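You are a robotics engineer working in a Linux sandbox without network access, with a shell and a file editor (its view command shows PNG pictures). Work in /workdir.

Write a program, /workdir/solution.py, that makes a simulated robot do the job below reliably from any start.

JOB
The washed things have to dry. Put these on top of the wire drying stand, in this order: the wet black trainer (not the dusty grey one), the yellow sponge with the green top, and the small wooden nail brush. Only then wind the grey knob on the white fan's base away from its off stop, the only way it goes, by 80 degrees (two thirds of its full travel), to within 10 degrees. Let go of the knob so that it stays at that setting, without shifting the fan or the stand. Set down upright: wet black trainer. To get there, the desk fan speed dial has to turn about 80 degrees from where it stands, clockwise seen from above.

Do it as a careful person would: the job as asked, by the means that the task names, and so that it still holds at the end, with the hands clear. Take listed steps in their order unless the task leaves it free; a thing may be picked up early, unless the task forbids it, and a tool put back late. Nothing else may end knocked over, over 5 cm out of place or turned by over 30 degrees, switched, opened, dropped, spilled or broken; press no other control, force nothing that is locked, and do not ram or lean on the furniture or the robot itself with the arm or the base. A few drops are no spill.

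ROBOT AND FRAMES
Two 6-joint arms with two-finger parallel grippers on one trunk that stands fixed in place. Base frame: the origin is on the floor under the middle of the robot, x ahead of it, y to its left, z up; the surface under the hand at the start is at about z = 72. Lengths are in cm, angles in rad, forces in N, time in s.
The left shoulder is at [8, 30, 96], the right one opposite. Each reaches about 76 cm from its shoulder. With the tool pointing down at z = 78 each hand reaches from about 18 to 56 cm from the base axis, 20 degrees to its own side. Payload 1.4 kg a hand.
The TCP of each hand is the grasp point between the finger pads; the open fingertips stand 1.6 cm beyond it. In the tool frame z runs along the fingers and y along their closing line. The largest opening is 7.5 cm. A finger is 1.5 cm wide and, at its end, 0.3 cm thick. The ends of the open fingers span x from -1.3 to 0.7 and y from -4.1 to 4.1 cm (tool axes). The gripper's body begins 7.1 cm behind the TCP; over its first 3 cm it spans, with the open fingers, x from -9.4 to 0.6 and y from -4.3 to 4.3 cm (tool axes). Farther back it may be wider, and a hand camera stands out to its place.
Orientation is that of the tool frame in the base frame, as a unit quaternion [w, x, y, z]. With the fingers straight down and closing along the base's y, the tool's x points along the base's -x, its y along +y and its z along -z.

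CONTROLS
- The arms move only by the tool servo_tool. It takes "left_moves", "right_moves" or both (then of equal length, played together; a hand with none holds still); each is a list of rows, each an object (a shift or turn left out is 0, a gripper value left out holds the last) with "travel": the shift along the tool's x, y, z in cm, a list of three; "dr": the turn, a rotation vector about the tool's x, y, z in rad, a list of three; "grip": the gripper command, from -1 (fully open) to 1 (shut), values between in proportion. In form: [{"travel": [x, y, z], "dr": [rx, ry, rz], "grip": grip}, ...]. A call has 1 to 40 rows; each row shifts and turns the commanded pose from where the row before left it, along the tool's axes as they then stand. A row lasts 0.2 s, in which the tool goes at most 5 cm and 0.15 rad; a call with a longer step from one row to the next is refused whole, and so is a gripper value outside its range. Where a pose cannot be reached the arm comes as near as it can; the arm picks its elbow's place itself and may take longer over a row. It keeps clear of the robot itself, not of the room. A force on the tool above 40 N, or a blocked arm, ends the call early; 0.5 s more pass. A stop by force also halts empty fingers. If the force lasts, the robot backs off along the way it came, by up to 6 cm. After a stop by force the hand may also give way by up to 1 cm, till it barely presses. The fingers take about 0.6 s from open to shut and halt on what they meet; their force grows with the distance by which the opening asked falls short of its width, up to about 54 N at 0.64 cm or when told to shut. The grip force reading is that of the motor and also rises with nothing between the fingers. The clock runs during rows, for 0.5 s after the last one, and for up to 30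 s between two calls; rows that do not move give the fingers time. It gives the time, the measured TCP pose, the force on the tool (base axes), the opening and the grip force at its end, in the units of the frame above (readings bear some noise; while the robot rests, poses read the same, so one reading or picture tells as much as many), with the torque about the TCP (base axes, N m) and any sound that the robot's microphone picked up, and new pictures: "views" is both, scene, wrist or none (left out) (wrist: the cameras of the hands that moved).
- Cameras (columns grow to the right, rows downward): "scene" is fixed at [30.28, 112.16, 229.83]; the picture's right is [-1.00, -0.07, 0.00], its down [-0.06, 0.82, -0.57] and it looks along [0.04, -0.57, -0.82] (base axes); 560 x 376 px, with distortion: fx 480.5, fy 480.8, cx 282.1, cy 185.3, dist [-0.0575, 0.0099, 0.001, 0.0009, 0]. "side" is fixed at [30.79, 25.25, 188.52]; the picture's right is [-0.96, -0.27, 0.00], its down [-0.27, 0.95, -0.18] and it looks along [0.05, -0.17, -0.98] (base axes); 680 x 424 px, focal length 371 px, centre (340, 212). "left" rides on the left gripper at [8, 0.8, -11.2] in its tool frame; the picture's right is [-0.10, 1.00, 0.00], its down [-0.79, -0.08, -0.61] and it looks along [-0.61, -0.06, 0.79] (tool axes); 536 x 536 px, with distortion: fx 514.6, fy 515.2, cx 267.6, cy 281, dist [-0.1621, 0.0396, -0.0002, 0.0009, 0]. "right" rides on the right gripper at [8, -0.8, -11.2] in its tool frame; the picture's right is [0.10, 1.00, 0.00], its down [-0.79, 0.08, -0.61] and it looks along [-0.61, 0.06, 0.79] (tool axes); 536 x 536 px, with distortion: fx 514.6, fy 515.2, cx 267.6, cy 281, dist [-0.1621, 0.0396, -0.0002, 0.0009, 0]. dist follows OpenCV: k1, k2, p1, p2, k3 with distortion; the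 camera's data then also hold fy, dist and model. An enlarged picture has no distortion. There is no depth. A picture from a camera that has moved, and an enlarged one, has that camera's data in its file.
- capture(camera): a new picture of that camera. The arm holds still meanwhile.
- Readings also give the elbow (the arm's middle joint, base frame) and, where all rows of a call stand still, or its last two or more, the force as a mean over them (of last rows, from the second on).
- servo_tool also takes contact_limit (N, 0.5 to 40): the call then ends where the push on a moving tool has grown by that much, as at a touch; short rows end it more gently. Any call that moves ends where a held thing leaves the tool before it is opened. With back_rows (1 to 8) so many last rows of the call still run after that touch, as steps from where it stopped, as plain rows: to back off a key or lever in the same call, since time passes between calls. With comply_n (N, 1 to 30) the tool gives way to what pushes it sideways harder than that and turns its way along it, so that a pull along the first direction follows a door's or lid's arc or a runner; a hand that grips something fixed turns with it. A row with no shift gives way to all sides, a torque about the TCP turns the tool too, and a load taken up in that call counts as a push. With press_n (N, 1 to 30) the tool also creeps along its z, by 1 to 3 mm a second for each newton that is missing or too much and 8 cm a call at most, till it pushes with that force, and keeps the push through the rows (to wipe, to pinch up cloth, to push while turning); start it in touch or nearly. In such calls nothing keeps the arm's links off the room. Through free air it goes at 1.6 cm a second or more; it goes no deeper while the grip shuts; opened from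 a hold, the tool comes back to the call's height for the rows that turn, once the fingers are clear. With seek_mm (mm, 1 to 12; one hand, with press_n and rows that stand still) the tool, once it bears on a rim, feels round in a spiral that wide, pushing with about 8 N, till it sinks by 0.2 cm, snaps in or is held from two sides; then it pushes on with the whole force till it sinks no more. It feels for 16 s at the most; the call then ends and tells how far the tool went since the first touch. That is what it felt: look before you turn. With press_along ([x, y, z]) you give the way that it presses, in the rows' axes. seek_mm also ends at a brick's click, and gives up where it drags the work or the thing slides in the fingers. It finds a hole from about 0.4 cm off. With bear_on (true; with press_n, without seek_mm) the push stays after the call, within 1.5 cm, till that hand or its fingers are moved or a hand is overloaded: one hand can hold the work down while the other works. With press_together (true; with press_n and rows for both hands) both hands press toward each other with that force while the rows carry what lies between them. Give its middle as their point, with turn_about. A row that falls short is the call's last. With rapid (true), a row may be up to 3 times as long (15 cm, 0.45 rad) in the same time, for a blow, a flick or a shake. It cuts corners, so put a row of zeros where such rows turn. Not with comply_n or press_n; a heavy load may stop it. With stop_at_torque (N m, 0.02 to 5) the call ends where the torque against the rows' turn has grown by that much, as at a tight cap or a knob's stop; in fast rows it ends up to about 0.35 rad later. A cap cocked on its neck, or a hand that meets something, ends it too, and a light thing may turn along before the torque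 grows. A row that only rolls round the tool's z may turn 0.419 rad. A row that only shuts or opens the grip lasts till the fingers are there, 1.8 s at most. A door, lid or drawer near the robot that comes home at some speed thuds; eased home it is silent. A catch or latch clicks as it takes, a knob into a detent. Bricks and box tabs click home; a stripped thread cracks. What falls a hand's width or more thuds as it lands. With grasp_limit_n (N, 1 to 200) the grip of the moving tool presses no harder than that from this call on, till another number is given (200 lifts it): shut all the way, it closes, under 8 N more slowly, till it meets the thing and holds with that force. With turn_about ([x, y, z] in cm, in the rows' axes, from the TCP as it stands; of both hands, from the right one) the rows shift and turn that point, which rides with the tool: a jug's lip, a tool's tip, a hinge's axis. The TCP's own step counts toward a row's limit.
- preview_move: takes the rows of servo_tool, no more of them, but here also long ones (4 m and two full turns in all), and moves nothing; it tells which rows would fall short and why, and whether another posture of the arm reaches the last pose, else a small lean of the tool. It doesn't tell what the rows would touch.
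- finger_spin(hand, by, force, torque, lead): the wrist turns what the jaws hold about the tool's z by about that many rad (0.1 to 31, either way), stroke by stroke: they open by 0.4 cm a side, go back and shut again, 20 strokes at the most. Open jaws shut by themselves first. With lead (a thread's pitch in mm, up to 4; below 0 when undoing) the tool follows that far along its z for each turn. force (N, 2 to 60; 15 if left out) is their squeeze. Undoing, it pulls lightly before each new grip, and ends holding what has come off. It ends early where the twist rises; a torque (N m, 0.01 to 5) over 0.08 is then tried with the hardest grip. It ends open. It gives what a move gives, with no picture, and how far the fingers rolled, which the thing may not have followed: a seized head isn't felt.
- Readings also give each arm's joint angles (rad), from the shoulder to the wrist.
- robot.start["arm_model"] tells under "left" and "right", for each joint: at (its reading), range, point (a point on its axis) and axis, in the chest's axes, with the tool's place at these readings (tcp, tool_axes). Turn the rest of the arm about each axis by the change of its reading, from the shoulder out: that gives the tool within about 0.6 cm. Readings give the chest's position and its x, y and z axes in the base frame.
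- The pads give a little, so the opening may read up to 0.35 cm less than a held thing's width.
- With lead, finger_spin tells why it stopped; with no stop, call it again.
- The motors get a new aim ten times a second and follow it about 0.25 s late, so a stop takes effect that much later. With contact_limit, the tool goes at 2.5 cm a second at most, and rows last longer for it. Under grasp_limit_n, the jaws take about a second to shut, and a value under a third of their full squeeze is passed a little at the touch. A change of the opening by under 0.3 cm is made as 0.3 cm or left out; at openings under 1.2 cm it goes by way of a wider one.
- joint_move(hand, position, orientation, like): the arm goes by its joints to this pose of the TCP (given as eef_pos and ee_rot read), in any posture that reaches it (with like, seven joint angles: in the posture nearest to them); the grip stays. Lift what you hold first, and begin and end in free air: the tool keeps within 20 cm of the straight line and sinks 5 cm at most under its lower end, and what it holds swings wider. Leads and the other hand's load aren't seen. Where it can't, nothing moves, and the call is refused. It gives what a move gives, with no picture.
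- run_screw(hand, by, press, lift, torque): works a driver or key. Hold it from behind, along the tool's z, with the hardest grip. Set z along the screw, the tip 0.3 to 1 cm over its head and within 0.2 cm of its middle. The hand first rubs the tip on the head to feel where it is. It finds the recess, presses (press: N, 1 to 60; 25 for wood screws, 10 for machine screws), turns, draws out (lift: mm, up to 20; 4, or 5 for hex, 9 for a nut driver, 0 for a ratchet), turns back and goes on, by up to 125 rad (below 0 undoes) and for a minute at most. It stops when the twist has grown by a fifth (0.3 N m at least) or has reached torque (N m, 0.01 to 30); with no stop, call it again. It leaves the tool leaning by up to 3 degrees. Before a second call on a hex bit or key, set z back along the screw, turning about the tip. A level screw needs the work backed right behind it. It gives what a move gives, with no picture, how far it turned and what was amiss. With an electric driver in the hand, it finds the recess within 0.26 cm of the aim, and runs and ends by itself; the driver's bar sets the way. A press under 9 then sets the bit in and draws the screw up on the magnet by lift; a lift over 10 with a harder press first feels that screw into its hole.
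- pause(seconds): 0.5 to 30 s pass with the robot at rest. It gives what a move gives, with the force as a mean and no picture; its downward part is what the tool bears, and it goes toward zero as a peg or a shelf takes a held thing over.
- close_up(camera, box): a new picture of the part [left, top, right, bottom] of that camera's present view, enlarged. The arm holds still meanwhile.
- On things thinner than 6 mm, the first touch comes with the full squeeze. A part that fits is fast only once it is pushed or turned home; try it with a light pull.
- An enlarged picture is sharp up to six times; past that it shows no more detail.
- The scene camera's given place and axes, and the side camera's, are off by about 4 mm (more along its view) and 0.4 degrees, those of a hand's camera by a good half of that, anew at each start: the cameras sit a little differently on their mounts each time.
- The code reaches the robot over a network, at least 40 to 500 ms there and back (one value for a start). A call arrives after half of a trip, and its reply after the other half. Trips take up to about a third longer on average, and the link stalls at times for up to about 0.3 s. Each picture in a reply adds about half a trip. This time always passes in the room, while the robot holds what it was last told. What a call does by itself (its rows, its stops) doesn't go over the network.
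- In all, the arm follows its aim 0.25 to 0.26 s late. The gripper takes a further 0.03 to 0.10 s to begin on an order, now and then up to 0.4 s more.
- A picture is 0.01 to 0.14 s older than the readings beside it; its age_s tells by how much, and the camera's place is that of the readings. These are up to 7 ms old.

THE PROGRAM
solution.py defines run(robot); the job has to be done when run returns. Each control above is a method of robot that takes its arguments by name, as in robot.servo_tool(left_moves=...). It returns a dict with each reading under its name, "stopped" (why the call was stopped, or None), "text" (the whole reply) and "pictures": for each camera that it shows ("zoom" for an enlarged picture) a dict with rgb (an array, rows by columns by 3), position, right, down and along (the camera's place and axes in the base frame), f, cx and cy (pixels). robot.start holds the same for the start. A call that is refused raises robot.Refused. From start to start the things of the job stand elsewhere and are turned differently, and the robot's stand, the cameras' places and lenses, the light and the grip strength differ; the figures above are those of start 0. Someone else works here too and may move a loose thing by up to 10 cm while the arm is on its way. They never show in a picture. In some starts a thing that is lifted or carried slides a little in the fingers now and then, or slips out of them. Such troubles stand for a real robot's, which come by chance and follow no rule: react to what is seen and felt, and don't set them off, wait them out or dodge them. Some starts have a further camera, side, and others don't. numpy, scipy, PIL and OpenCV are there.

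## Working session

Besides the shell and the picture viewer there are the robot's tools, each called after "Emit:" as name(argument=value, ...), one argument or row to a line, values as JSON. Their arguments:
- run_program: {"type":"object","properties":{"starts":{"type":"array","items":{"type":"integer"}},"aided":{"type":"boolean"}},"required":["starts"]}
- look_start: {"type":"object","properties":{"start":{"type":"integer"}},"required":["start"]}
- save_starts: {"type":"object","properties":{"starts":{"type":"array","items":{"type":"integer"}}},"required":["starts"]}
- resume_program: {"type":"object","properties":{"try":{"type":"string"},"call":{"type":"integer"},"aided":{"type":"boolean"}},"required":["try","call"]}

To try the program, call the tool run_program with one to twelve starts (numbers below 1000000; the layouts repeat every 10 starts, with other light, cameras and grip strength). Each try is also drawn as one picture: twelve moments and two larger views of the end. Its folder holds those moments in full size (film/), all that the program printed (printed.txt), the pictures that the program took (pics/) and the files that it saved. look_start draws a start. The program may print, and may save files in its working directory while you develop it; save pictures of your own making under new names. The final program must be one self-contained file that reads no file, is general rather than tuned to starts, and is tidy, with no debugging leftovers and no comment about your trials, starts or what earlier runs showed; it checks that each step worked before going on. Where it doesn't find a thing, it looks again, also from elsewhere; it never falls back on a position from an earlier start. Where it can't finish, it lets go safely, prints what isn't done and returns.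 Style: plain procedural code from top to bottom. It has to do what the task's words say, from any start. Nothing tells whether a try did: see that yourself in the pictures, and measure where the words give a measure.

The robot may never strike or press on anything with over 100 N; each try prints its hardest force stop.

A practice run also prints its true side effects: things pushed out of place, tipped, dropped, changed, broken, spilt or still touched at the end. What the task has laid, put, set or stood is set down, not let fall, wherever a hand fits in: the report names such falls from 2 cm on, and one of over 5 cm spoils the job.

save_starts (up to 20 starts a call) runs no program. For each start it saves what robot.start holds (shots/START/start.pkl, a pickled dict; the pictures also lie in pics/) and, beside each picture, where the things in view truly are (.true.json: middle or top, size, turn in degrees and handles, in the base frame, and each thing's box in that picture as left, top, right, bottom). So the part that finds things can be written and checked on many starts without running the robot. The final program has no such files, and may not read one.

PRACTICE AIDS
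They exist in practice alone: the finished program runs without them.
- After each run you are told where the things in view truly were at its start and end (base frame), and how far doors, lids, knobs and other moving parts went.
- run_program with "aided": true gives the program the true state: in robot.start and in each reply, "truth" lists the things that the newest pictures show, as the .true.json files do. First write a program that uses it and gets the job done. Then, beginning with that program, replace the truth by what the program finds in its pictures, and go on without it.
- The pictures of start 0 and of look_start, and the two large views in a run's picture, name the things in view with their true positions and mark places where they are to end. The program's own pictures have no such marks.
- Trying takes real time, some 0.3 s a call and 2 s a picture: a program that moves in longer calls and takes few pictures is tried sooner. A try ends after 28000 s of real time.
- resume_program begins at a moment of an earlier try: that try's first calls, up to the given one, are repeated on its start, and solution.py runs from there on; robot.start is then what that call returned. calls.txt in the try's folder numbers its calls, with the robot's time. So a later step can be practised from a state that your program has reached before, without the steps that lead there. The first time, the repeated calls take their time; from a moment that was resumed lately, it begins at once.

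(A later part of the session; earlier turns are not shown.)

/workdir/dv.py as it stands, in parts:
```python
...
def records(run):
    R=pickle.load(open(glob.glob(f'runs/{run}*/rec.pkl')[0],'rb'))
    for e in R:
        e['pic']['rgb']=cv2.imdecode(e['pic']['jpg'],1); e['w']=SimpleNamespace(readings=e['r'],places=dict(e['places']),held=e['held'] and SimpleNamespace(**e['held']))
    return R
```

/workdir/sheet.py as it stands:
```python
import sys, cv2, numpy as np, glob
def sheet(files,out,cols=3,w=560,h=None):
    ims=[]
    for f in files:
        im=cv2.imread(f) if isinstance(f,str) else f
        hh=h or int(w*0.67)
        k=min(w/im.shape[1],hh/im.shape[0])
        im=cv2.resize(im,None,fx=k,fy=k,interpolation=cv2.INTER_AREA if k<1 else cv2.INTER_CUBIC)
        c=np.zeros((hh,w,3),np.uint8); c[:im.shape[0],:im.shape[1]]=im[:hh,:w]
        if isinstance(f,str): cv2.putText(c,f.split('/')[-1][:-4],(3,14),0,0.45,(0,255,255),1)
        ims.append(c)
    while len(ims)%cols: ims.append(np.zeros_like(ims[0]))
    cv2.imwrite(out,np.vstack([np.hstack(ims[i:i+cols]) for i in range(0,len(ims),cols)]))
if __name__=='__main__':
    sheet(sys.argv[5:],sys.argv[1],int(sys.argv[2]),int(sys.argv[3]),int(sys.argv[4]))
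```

View /workdir/start0/pics/000_side.png

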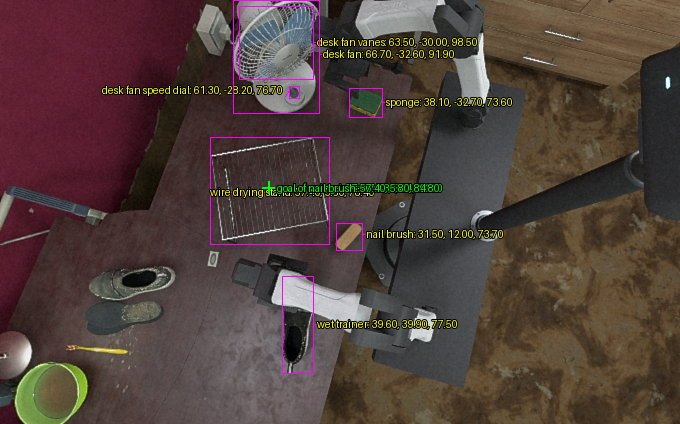

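```bash
cd /workdir && ls runs runs/010_start4 && sed 's/  */ /g' runs/010_start4/log.txt | cut -c1-140 | head -90; cat mc.py
```

```text
runs:
003_start6
003_start8
003_start9
004_start6
005_start3
006_start3
007_start0
007_start1
007_start16
007_start19
007_start2
007_start24
007_start35
007_start8
008_start11
008_start7
009_start1
009_start4
010_start4

runs/010_start4:
calls.txt
film
film.png
fits.jpg
log.txt
pics
printed.txt
rec.pkl
solution.py
 2.7 l n10 21.4 33.0 100.2 10.0 0.2 15.4 w 7.49 F [ 3 -1 4] 
 5.6 r n10 21.2 -32.8 100.0 -10.1 -0.0 15.2 w 7.49 F [1 2 2] 
 search fan #1 q 0.89 (array([ 60.7, -37. , 72. ]), array([0., 0., 1.])) err [-0.2 0. 0. -4.8] tilt None
 search stand #1 q 0.87 (array([53.5, -0.3, 72. ]), array([0., 0., 1.])) err [ 0.1 0.1 0. -0.2] tilt 0
 search trainer #1 q 0.75 (array([31.9, 36.3, 72. ]), array([0., 0., 1.])) err [-0.8 0.2 0. -1.9] tilt 0
 search sponge #1 q 0.72 (array([ 29.1, -14.1, 72. ]), array([0., 0., 1.])) err [ 0.1 -0. 0. -0. ] tilt None
 search brush #1 q 0.70 (array([28. , 9.2, 72. ]), array([0., 0., 1.])) err [ 0.1 0. 0. -0.3] tilt 0
== grip trainer ('left', '27.8 31.7 77.6 44.1 -8.0 12.0', 2.2)
 23.1 l n1 grip -1.00 21.4 33.0 100.2 10.0 0.2 15.2 w 7.49 F [ 2 -1 1] 
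 path 21.5 33.0 99.8 11.0 0.2 15.2 > 24.2 32.0 92.3 29.1 -3.9 13.5 > 26.8 30.8 85.6 44.1 -8.0 12.0
 26.1 l n7 26.6 30.8 85.6 44.2 -8.2 12.0 w 7.49 F [2 2 1] 
 fit trainer #2 q 0.74 up [0. 0.] moved 1.7 err [ 0.4 0.4 -0.4 1.3] tilt 0
 29.6 l n6 28.9 31.3 81.3 46.8 -8.0 12.0 w 7.49 F [-3 -1 2] 
 fit trainer #3 q 0.64 up [0. 0.] moved 0.7 err [0.2 0.3 0.3 1.6] tilt 0
 31.3 l n1 28.6 31.2 81.5 47.6 -7.9 11.6 w 7.49 F [ 2 1 -2] 
 32.3 l n1 28.5 31.2 81.8 47.9 -8.0 11.7 w 7.49 F [ 1 0 -2] 
 33.5 l n1 grip -0.17 28.5 31.2 81.8 47.9 -7.9 11.9 w 4.42 F [ 1 0 -1] 
 36.0 l n4 29.4 31.6 78.2 48.0 -8.2 12.2 w 4.42 F [1 0 2] 
 37.0 l n1 29.1 31.7 77.9 47.7 -8.0 12.2 w 4.38 F [-2 -3 4] 
 fit trainer #4 q 0.68 up [0. 0.] moved 2.3 err [-0.7 -0.3 2.3 1.2] tilt 0
 39.7 l n6 27.6 30.7 85.2 47.4 -7.5 11.3 w 4.42 F [ 0 2 -3] 
 path 23.9 32.1 93.4 27.3 -3.7 13.2 > 21.4 32.9 99.0 12.4 0.0 14.7 > 21.0 33.0 100.0 10.0 0.0 15.0
 42.8 l n8 21.2 32.9 100.1 10.2 0.2 14.9 w 4.42 F [ 0 -2 -4] 
 search trainer #6 q 0.75 (array([31.9, 36.2, 72. ]), array([0., 0., 1.])) err [-0.8 0.1 0. -1.5] tilt 0
== grip trainer ('left', '27.7 31.6 77.6 44.5 -8.0 12.0', 2.2)
 48.3 l n1 grip -1.00 21.2 32.9 100.2 10.2 0.3 15.3 w 7.49 F [ 1 -2 -1] 
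 path 21.7 32.7 98.9 13.2 0.3 14.9 > 24.2 31.6 92.5 28.6 -3.9 13.7 > 26.8 30.7 85.6 44.5 -8.0 12.0
 51.0 l n7 27.0 30.8 86.1 44.3 -8.3 12.5 w 7.49 F [3 2 2] 
 fit trainer #7 q 0.76 up [0. 0.] moved 1.9 err [ 0.6 0.6 -0.8 1.1] tilt 0
 54.8 l n6 29.0 31.4 80.8 46.5 -8.3 12.1 w 7.49 F [-4 1 2] 
 fit trainer #8 q 0.62 up [0. 0.] moved 1.6 err [0.2 0.3 0.7 2.2] tilt 0
 56.7 l n2 28.3 31.2 81.8 48.4 -7.3 11.2 w 7.49 F [0 2 0] 
 57.7 l n1 28.7 31.2 82.3 48.5 -7.7 11.7 w 7.49 F [ 0 1 -2] 
 59.0 l n1 grip -0.17 28.7 31.2 82.3 48.5 -7.9 11.9 w 4.42 F [ 0 0 -3] 
 61.5 l n5 29.5 31.4 78.8 48.4 -8.3 12.9 w 4.42 F [0 0 1] 
 62.6 l n1 29.0 31.4 78.2 48.1 -8.3 12.1 w 4.42 F [ 1 -1 2] 
 fit trainer #9 q 0.67 up [0. 0.] moved 1.9 err [-0.7 -0.3 2.2 1.1] tilt 0
 truth wet trainer [30.9, 37.2, 77.7] 50.0 3 
 64.6 l n1 grip 1.00 29.7 31.3 78.4 47.6 -9.9 12.9 w 0.67 F [0 0 1] STOP stopped in row 1 (left hand): the force on the tool passed its limi
 truth wet trainer [29.1, 37.1, 80.8] 50.0 6 
 66.3 l n4 28.1 31.2 81.6 48.5 -7.1 10.2 w 0.67 F [ 0 -1 -5] 
 truth wet trainer [30.0, 37.2, 81.5] 50.0 5 
 67.6 l n2 28.9 31.3 82.3 48.3 -8.1 11.3 w 0.67 F [ 0 0 -5] 
== spot trainer 47.1 6.0 90.6 -2.5 -8.0 12.0 1.4
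 path 40.5 17.5 94.1 19.4 -8.0 11.6 > 46.6 6.8 94.6 -0.7 -8.0 12.0 > 47.1 6.0 94.6 -2.5 -8.0 12.0
 truth wet trainer [52.4, 9.3, 94.1] 0.0 7 
 73.8 l n19 47.0 6.4 94.8 -1.8 -6.4 12.3 w 0.67 F [-10 5 -7] 
 fit stand #13 q 0.71 up [0. 0.] moved 0.3 err [0.2 0.1 0. 0.4] tilt 0
 truth wet trainer [51.9, 9.3, 92.5] 0.0 8 
 77.1 l n11 46.5 6.5 93.4 -2.1 -5.9 10.0 w 0.67 F [-7 4 -4] STOP stopped in row 4 (left hand): the force on the tool changed by as much as w
 truth wet trainer [51.5, 9.6, 91.9] 0.0 9 
 78.4 l n8 46.1 6.7 92.9 -1.8 -5.4 8.7 w 0.67 F [-6 2 -4] STOP stopped in row 2 (left hand): the force on the tool changed by as much as w 
 truth wet trainer [51.4, 9.4, 91.3] 0.0 9 
 79.7 l n7 46.0 6.6 92.3 -1.9 -5.7 8.5 w 0.67 F [-4 2 -2] STOP stopped in row 2 (left hand): the force on the tool changed by as much as w 
 truth wet trainer [51.5, 9.4, 91.3] 0.0 8 
 81.0 l n6 46.2 6.6 92.2 -1.8 -6.0 8.7 w 0.67 F [-5 3 -2] STOP stopped in row 2 (left hand): the force on the tool changed by as much as w 
 truth wet trainer [51.2, 9.5, 90.3] 4.0 0 
 82.7 l n1 grip -0.17 46.1 6.6 92.2 -1.8 -5.8 8.7 w 4.38 F [ 0 0 -1] 
 84.9 l n8 45.5 6.8 98.7 -2.1 -5.9 8.8 w 4.38 F [-4 2 -2] 
 fit trainer #14 q 0.67 up [ 1. -1.] moved 12.5 err [-8.4 -0.7 -2.2 -4.4] tilt 0
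 path 35.2 17.8 101.0 2.6 -4.2 11.6 > 27.6 25.9 100.5 6.5 -1.8 13.4 > 21.0 33.0 100.0 10.0 0.0 15.0
 89.9 l n14 21.0 32.9 100.1 10.2 0.3 15.3 w 4.38 F [ 2 -2 3] 
 fit trainer #16 q 0.72 up [ 2. -1.] moved 8.9 err [-0.6 -0. 0.1 1.1] tilt 0
== grip sponge ('right', '29.1 -14.1 74.3 104.1 0.0 28.0', 3.5)
 95.8 r n1 grip -1.00 21.1 -32.9 99.9 -10.1 -0.1 15.0 w 7.49 F [0 0 1] 
 path 22.0 -31.2 98.0 2.1 -0.1 16.4 > 26.3 -23.6 89.5 57.7 -0.0 22.7 > 29.8 -17.2 82.3 104.1 0.0 28.0
 100.7 r n18 29.9 -17.4 82.3 103.7 0.1 27.8 w 7.49 F [-4 -1 0] 
 fit sponge #17 q 0.88 up [0. 0.] moved 1.6 err [0.4 1.1 0.5 3.4] tilt None
 104.2 r n5 29.4 -13.9 78.9 107.8 0.2 27.9 w 7.49 F [-3 -2 2] 
 fit sponge #18 q 0.83 up [0. 0.] moved 0.5 err [0.2 1.4 0.1 3.3] tilt None
 105.9 r n1 29.8 -13.5 78.5 107.9 -0.7 28.1 w 7.49 F [ 0 -1 2] 
 106.9 r n1 29.7 -13.6 78.4 107.5 -0.3 28.2 w 7.49 F [0 0 2] 
 108.0 r n1 grip -1.00 29.7 -13.6 78.4 107.5 -0.3 28.2 w 7.49 F [1 1 2] 
 110.5 r n5 29.1 -12.6 74.3 107.5 0.1 28.2 w 7.49 F [1 0 2] 
 fit sponge #19 q 0.57 up [0. 0.] moved 0.9 err [-0.1 1. 0.2 7.3] tilt None
 truth sponge [28.9, -14.1, 73.6] 
 115.2 r n1 grip 1.00 28.9 -12.7 74.3 107.5 0.4 28.1 w 3.87 F [ 0 -1 3] 
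 truth sponge [28.5, -14.3, 76.8] 
 117.0 r n5 28.7 -12.9 77.8 107.2 1.3 27.7 w 3.46 F [ 0 1 -2] 
 truth sponge [29.1, -14.1, 77.3] 
 118.1 r n1 29.1 -12.6 78.4 107.4 0.1 27.8 w 3.46 F [ 0 -1 -4] 
== spot sponge 55.0 -5.4 87.0 11.9 0.0 28.0 4.5
 path 27.3 -13.9 90.4 86.1 0.1 27.8 > 53.8 -5.8 91.1 15.0 0.0 28.0 > 55.0 -5.4 91.0 11.9 0.0 28.0
 truth sponge [54.7, -5.4, 91.0] 
 126.1 r n24 55.1 -5.1 92.4 12.8 0.8 29.6 w 3.46 F [-9 -5 -2] 
 truth sponge [54.5, -5.7, 89.6] 
 127.4 r n2 55.0 -5.5 90.9 11.9 -0.2 27.8 w 3.46 F [-8 -4 -2] 
 fit stand #23 q 0.84 up [0. 0.] moved 0.4 err [ 0.1 0.2 0. -0. ] tilt 0
 130.6 r n10 55.0 -5.4 90.9 11.7 -0.3 27.7 w 3.46 F [-1 -1 -1] STOP stopped in row 3 (right hand): the force on the tool changed by as much 
 truth sponge [54.6, -6.3, 86.4] 
import sys,time,json
exec(''.join(open('src/'+f).read() for f in('1_head.py','2_shapes.py','4_plan.py')))
from sheet import sheet
def station(w,h): return w.at[h]
def truth(i):
    T={}
    for c in ('scene','side'):
        for t in json.load(open(f'shots/{i}/pics/000_{c}.true.json'))['things']:
            if 'centre' in t: T[t['name']]=t
    return T
def places(T):
    P={}
    for n,k in (('trainer','wet trainer'),('brush','nail brush'),('stand','wire drying stand')):
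        P[n]=place_at([*T[k]['centre'][:2],72],turn(UP*T[k]['yaw']*DEG))
    c=np.array(T['sponge']['corners']); P['sponge']=place_at([*T['sponge']['centre'][:2],72],turn(UP*bearing(c[0]-c[1])))
    P['fan']=place_at(np.array([*T['desk fan speed dial']['centre'][:2],72])+6*unit(-39*DEG),turn(UP*-39*DEG)); return P
def draw(im,P,col): cv2.polylines(im,[cv2.convexHull((np.c_[55-P[:,1],85-P[:,0]]*4).astype(np.int32))],True,col,1)
ims=[]; rng=np.random.default_rng(int(sys.argv[2]))
for i in range(int(sys.argv[1])):
    P=places(truth(i%10)); im=np.zeros((290,420,3),np.uint8)
    if i>=10:
        for n in('trainer','sponge','brush','stand'):
            for k in range(100):
                s=2 if n=='stand' else 6
                Q=nudged(P[n],np.r_[rng.uniform(-s,s,2),0],UP*rng.uniform(-3.2,3.2),P[n][:3,3])
                w=SimpleNamespace(places=P); C=apply(Q,CORNERS[n]*[1,1,0.1])
                if obstacles(w,(n,))(C).min()>2 and C[:,0].min()>21 and gap_meter(solids_of(n,Q))(np.vstack([apply(P[m],CORNERS[m]) for m in P if m!=n])).min()>2: P[n]=Q; break
    w=SimpleNamespace(places=P,at=dict(PARKED),held=None); out=[]; t0=time.time()
    for n in P:
        for S in solids_of(n,P[n]): draw(im,S,(150,150,150))
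    for n,hands in (('trainer',('left',)),('sponge',('right','left')),('brush',('left','right'))):
        g=plan_grip(w,n,hands)
        if g is None: out.append(n+' NO GRIP'); break
        B=hand_balls(g.opening); p1=plan_path(w,g.hand,backed(g.station,HOVER),B)
        ih=np.linalg.inv(tool_place(g.station))@P[n]; sp,m=plan_spot(w,n,g.hand,ih,g.opening,g.station[4:])
        w.at[g.hand]=raised(g.station,4); w.held=n
        p2=plan_path(w,g.hand,raised(sp,4),np.vstack([B,load_balls(n,ih)]),(n,)); w.held=None
        P[n]=tool_place(sp)@ih; draw(im,apply(P[n],CORNERS[n]),(0,255,0))
        for s in(g.station,sp): draw(im,apply(tool_place(s),B[:,:3]),(0,128,255) if g.hand=='left' else (255,128,0))
        if p2: cv2.polylines(im,[(np.array([[55-s[1],85-s[0]] for s in [g.station,*p2]])*4).astype(np.int32)],False,(0,0,255))
        w.at[g.hand]=backed(sp,7); p3=plan_path(w,g.hand,PARKED[g.hand],B); w.at=dict(PARKED)
        out.append('%s %s l%d g%.1f m%.1f z%s%s'%(n[:2],g.hand[0],round(g.station[5]/DEG),g.merit,m,p2 and round(max(s[2] for s in p2)),'' if p1 and p2 and p3 else ' PATH %s'%[bool(p) for p in(p1,p2,p3)]))
    K=np.array(knob_stations(P['fan'])); gp=obstacles(w,('fan',))
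    draw(im,apply(tool_place(K[2]),hand_balls(4.2)[:,:3]),(255,0,255))
    print(i,*out,'knob',[round(room(gp,'right',k[None],hand_balls(4.2)),1).item() for k in K],arm_posture('right',K)[1].min().round(1),'%.0fs'%(time.time()-t0),sep=' | ',flush=True)
    cv2.putText(im,str(i),(3,14),0,.5,(255,255,255)); ims.append(im)
sheet(ims[-12:],'v/a.png',4,420,290)
```

```bash
cd /workdir && sed 's/  */ /g' runs/010_start4/log.txt | cut -c1-130 | tail -62; python3 - <<'E'
exec(open('dv.py').read())
R=records('010_start4')
ims=[]
for i,e in enumerate(R):
    if i>=len(R)-16 and e['camera']=='right':
        im=e['pic']['rgb'][:,:,::-1].copy(); im=cv2.resize(im,(400,400)); cv2.putText(im,str(i),(3,14),0,.5,(0,255,255)); ims.append(im)
sheet([ims[k] for k in (0,2,3,5,6,9,11,12,15,)if k<len(ims)][:8],'v/a.png',4,400,400)
E
```

```text
 path 36.4 9.4 100.4 8.1 -0.3 18.5 > 27.5 23.1 100.2 9.4 -0.1 16.4 > 21.0 33.0 100.0 10.0 0.0 15.0
 190.3 l n15 20.8 32.9 100.4 10.6 0.2 15.8 w 6.56 F [ 2 -1 3] 
 fit brush #36 q 0.78 up [0. 0.] moved 1.2 err [ 0. 0.1 0. -2. ] tilt 0
 192.5 r n1 grip -1.00 20.9 -32.7 100.4 -10.3 0.3 16.1 w 7.46 F [0 0 0] 
 path 26.9 -29.8 96.2 -16.2 0.3 17.7 > 28.2 -29.1 95.5 -17.7 0.1 18.3 > 49.2 -25.9 84.5 -43.8 0.0 20.0
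 196.4 r n12 49.4 -25.9 84.6 -43.6 0.6 20.1 w 7.46 F [-7 -1 0] 
 fit foot #37 q 0.86 up [-2. 0.] moved 2.7 err [1. 0.4 0.6 2.2] tilt None
 fit knob #39 q 0.95 up [-2. 1.] moved 0.3 err [0.6 0.4 0.5 1.2] tilt None
 path 47.2 -22.2 86.0 -33.9 0.6 52.7 > 47.5 -22.8 85.6 -33.1 0.8 53.4 > 52.8 -29.9 80.7 -36.7 0.9 47.1
 202.0 r n10 52.6 -30.0 80.9 -37.1 0.5 47.5 w 7.46 F [-4 0 2] 
 fit foot #40 q 0.63 up [-2. 2.] moved 1.1 err [ 0.8 -0.5 0.9 1.6] tilt None
 fit knob #42 q 0.78 up [-1. 2.] moved 6.7 err [ 5.8 -4. -1.2 -12.2] tilt None
 207.0 r n1 grip -0.17 52.6 -30.0 80.7 -37.2 0.2 46.9 w 4.48 F [-2 0 0] 
 209.6 r n8 53.9 -32.2 77.6 -25.4 -0.4 66.9 w 4.48 F [-2 1 4] 
 210.6 r n1 54.0 -32.4 77.7 -25.2 -0.8 67.6 w 4.48 F [-3 1 3] 
 212.2 r n4 56.3 -33.4 77.6 -27.0 -0.8 67.8 w 4.48 F [-6 1 3] 
 213.3 r n1 56.3 -33.3 77.6 -27.5 -0.5 67.6 w 4.48 F [-2 0 0] 
 214.3 r n1 56.3 -33.3 77.6 -27.5 -0.5 67.6 w 4.48 F [ 0 -1 0] 
 215.3 r n1 56.3 -33.4 77.6 -27.4 -0.4 67.6 w 4.48 F [3 1 0] 
 truth desk fan speed dial [56.3, -33.1, 76.7] 0.0
 218.4 r n1 grip 1.00 56.2 -33.5 77.6 -27.9 -0.1 67.7 w 3.07 F [0 0 0] 
 truth desk fan speed dial [56.4, -33.2, 76.9] 19.3
 222.2 r n15 56.1 -33.2 77.5 -47.5 1.1 67.8 w 3.07 F [-5 -2 1] 
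 truth desk fan speed dial [56.3, -33.1, 76.7] 19.3
 223.5 r n1 grip -0.17 56.0 -33.2 77.3 -47.4 0.1 67.2 w 4.38 F [-4 -1 1] 
 226.9 r n13 56.6 -33.1 77.6 -27.8 -0.6 68.2 w 4.38 F [ 3 0 -3] 
 228.0 r n1 56.3 -33.4 77.6 -27.2 -0.0 67.7 w 4.38 F [ 3 2 -3] 
 229.0 r n1 56.1 -33.4 77.6 -27.2 -0.6 67.6 w 4.38 F [ 3 0 -1] 
 231.5 r n1 grip 1.00 56.1 -33.3 77.6 -27.0 -0.5 67.5 w 3.1 F [3 0 0] 
 truth desk fan speed dial [56.3, -33.2, 76.9] 40.7
 235.6 r n16 56.1 -33.2 77.5 -46.9 0.6 67.2 w 3.07 F [-5 0 0] 
 truth desk fan speed dial [56.3, -33.1, 76.7] 41.0
 236.8 r n1 grip -0.17 55.9 -33.2 77.3 -47.2 -0.4 66.5 w 4.38 F [-3 -1 0] 
 240.3 r n13 56.5 -33.1 77.6 -27.9 -0.5 68.5 w 4.38 F [ 4 0 -4] 
 241.3 r n1 56.3 -33.5 77.6 -27.4 -0.5 67.9 w 4.38 F [-1 0 -1] 
 242.4 r n1 56.2 -33.4 77.6 -27.3 -0.6 67.7 w 4.38 F [ 2 -1 -6] 
 245.0 r n1 grip 1.00 56.2 -33.4 77.6 -27.1 -0.6 67.7 w 3.07 F [1 0 0] 
 truth desk fan speed dial [56.4, -33.2, 77.0] 62.0
 249.1 r n16 56.2 -33.2 77.6 -47.2 0.9 67.1 w 3.07 F [-4 -1 1] 
 truth desk fan speed dial [56.3, -33.1, 76.7] 60.0
 250.3 r n1 grip -0.17 55.9 -33.1 77.3 -47.0 0.2 66.8 w 4.38 F [-3 0 0] 
 253.7 r n13 56.4 -33.2 77.5 -28.3 -0.6 67.9 w 4.38 F [ 3 0 -1] 
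 254.8 r n1 56.2 -33.3 77.6 -27.3 -0.7 67.4 w 4.38 F [ 5 1 -3] 
 257.3 r n1 grip 1.00 56.1 -33.4 77.6 -26.9 -0.8 67.4 w 3.14 F [2 2 0] 
 truth desk fan speed dial [56.4, -33.1, 76.8] 75.4
 261.4 r n16 56.1 -33.1 77.4 -46.2 0.6 67.0 w 3.17 F [-2 -1 0] 
 truth desk fan speed dial [56.4, -33.1, 76.7] 75.3
 262.6 r n1 grip -0.17 55.9 -33.2 77.4 -46.7 0.1 66.9 w 4.35 F [-4 -1 1] 
 265.7 r n11 52.5 -30.5 80.2 -37.6 -1.3 46.9 w 4.35 F [-2 0 -4] 
 266.9 r n1 grip -1.00 52.5 -30.5 80.2 -37.6 -1.3 46.9 w 7.46 F [ 1 0 -3] 
 path 48.3 -26.8 81.9 -38.3 -1.3 52.6 > 48.3 -26.7 81.8 -38.2 -0.7 52.7 > 52.8 -30.6 80.9 -37.4 -0.1 47.5
 269.2 r n5 53.1 -30.6 82.1 -37.6 1.5 48.9 w 7.46 F [-3 0 2] 
 270.5 r n2 52.7 -30.5 80.8 -37.5 -0.2 47.1 w 7.46 F [-4 -1 2] 
 fit foot #47 q 0.63 up [-1. 1.] moved 0.8 err [ 0.4 -0.1 1.1 1.8] tilt None
 fit knob #49 q 0.73 up [0. 1.] moved 4.8 err [ 3.4 -2.3 0.1 -38.5] tilt None
 path 47.3 -21.9 88.3 -36.7 -0.3 47.2 > 46.6 -21.7 88.2 -35.1 -0.5 46.0 > 48.6 -26.9 85.3 -38.2 -0.5 21.3
 276.2 r n10 48.9 -26.9 85.3 -38.4 -0.6 21.6 w 7.46 F [-6 0 -1] 
 fit foot #50 q 0.82 up [-2. 0.] moved 0.8 err [0.8 0.4 0.9 2.6] tilt None
 fit knob #52 q 0.86 up [-2. -0.] moved 0.4 err [0.4 0.4 0.8 2.8] tilt None
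 path 26.5 -30.2 97.2 -11.1 -0.3 16.8 > 26.1 -30.4 97.4 -11.1 0.0 16.5 > 21.0 -33.0 100.0 -10.0 0.0 15.0
 282.5 r n13 21.1 -33.1 99.8 -9.6 -0.1 13.6 w 7.46 F [ 0 2 -2] 
cpu 50.176991724
```

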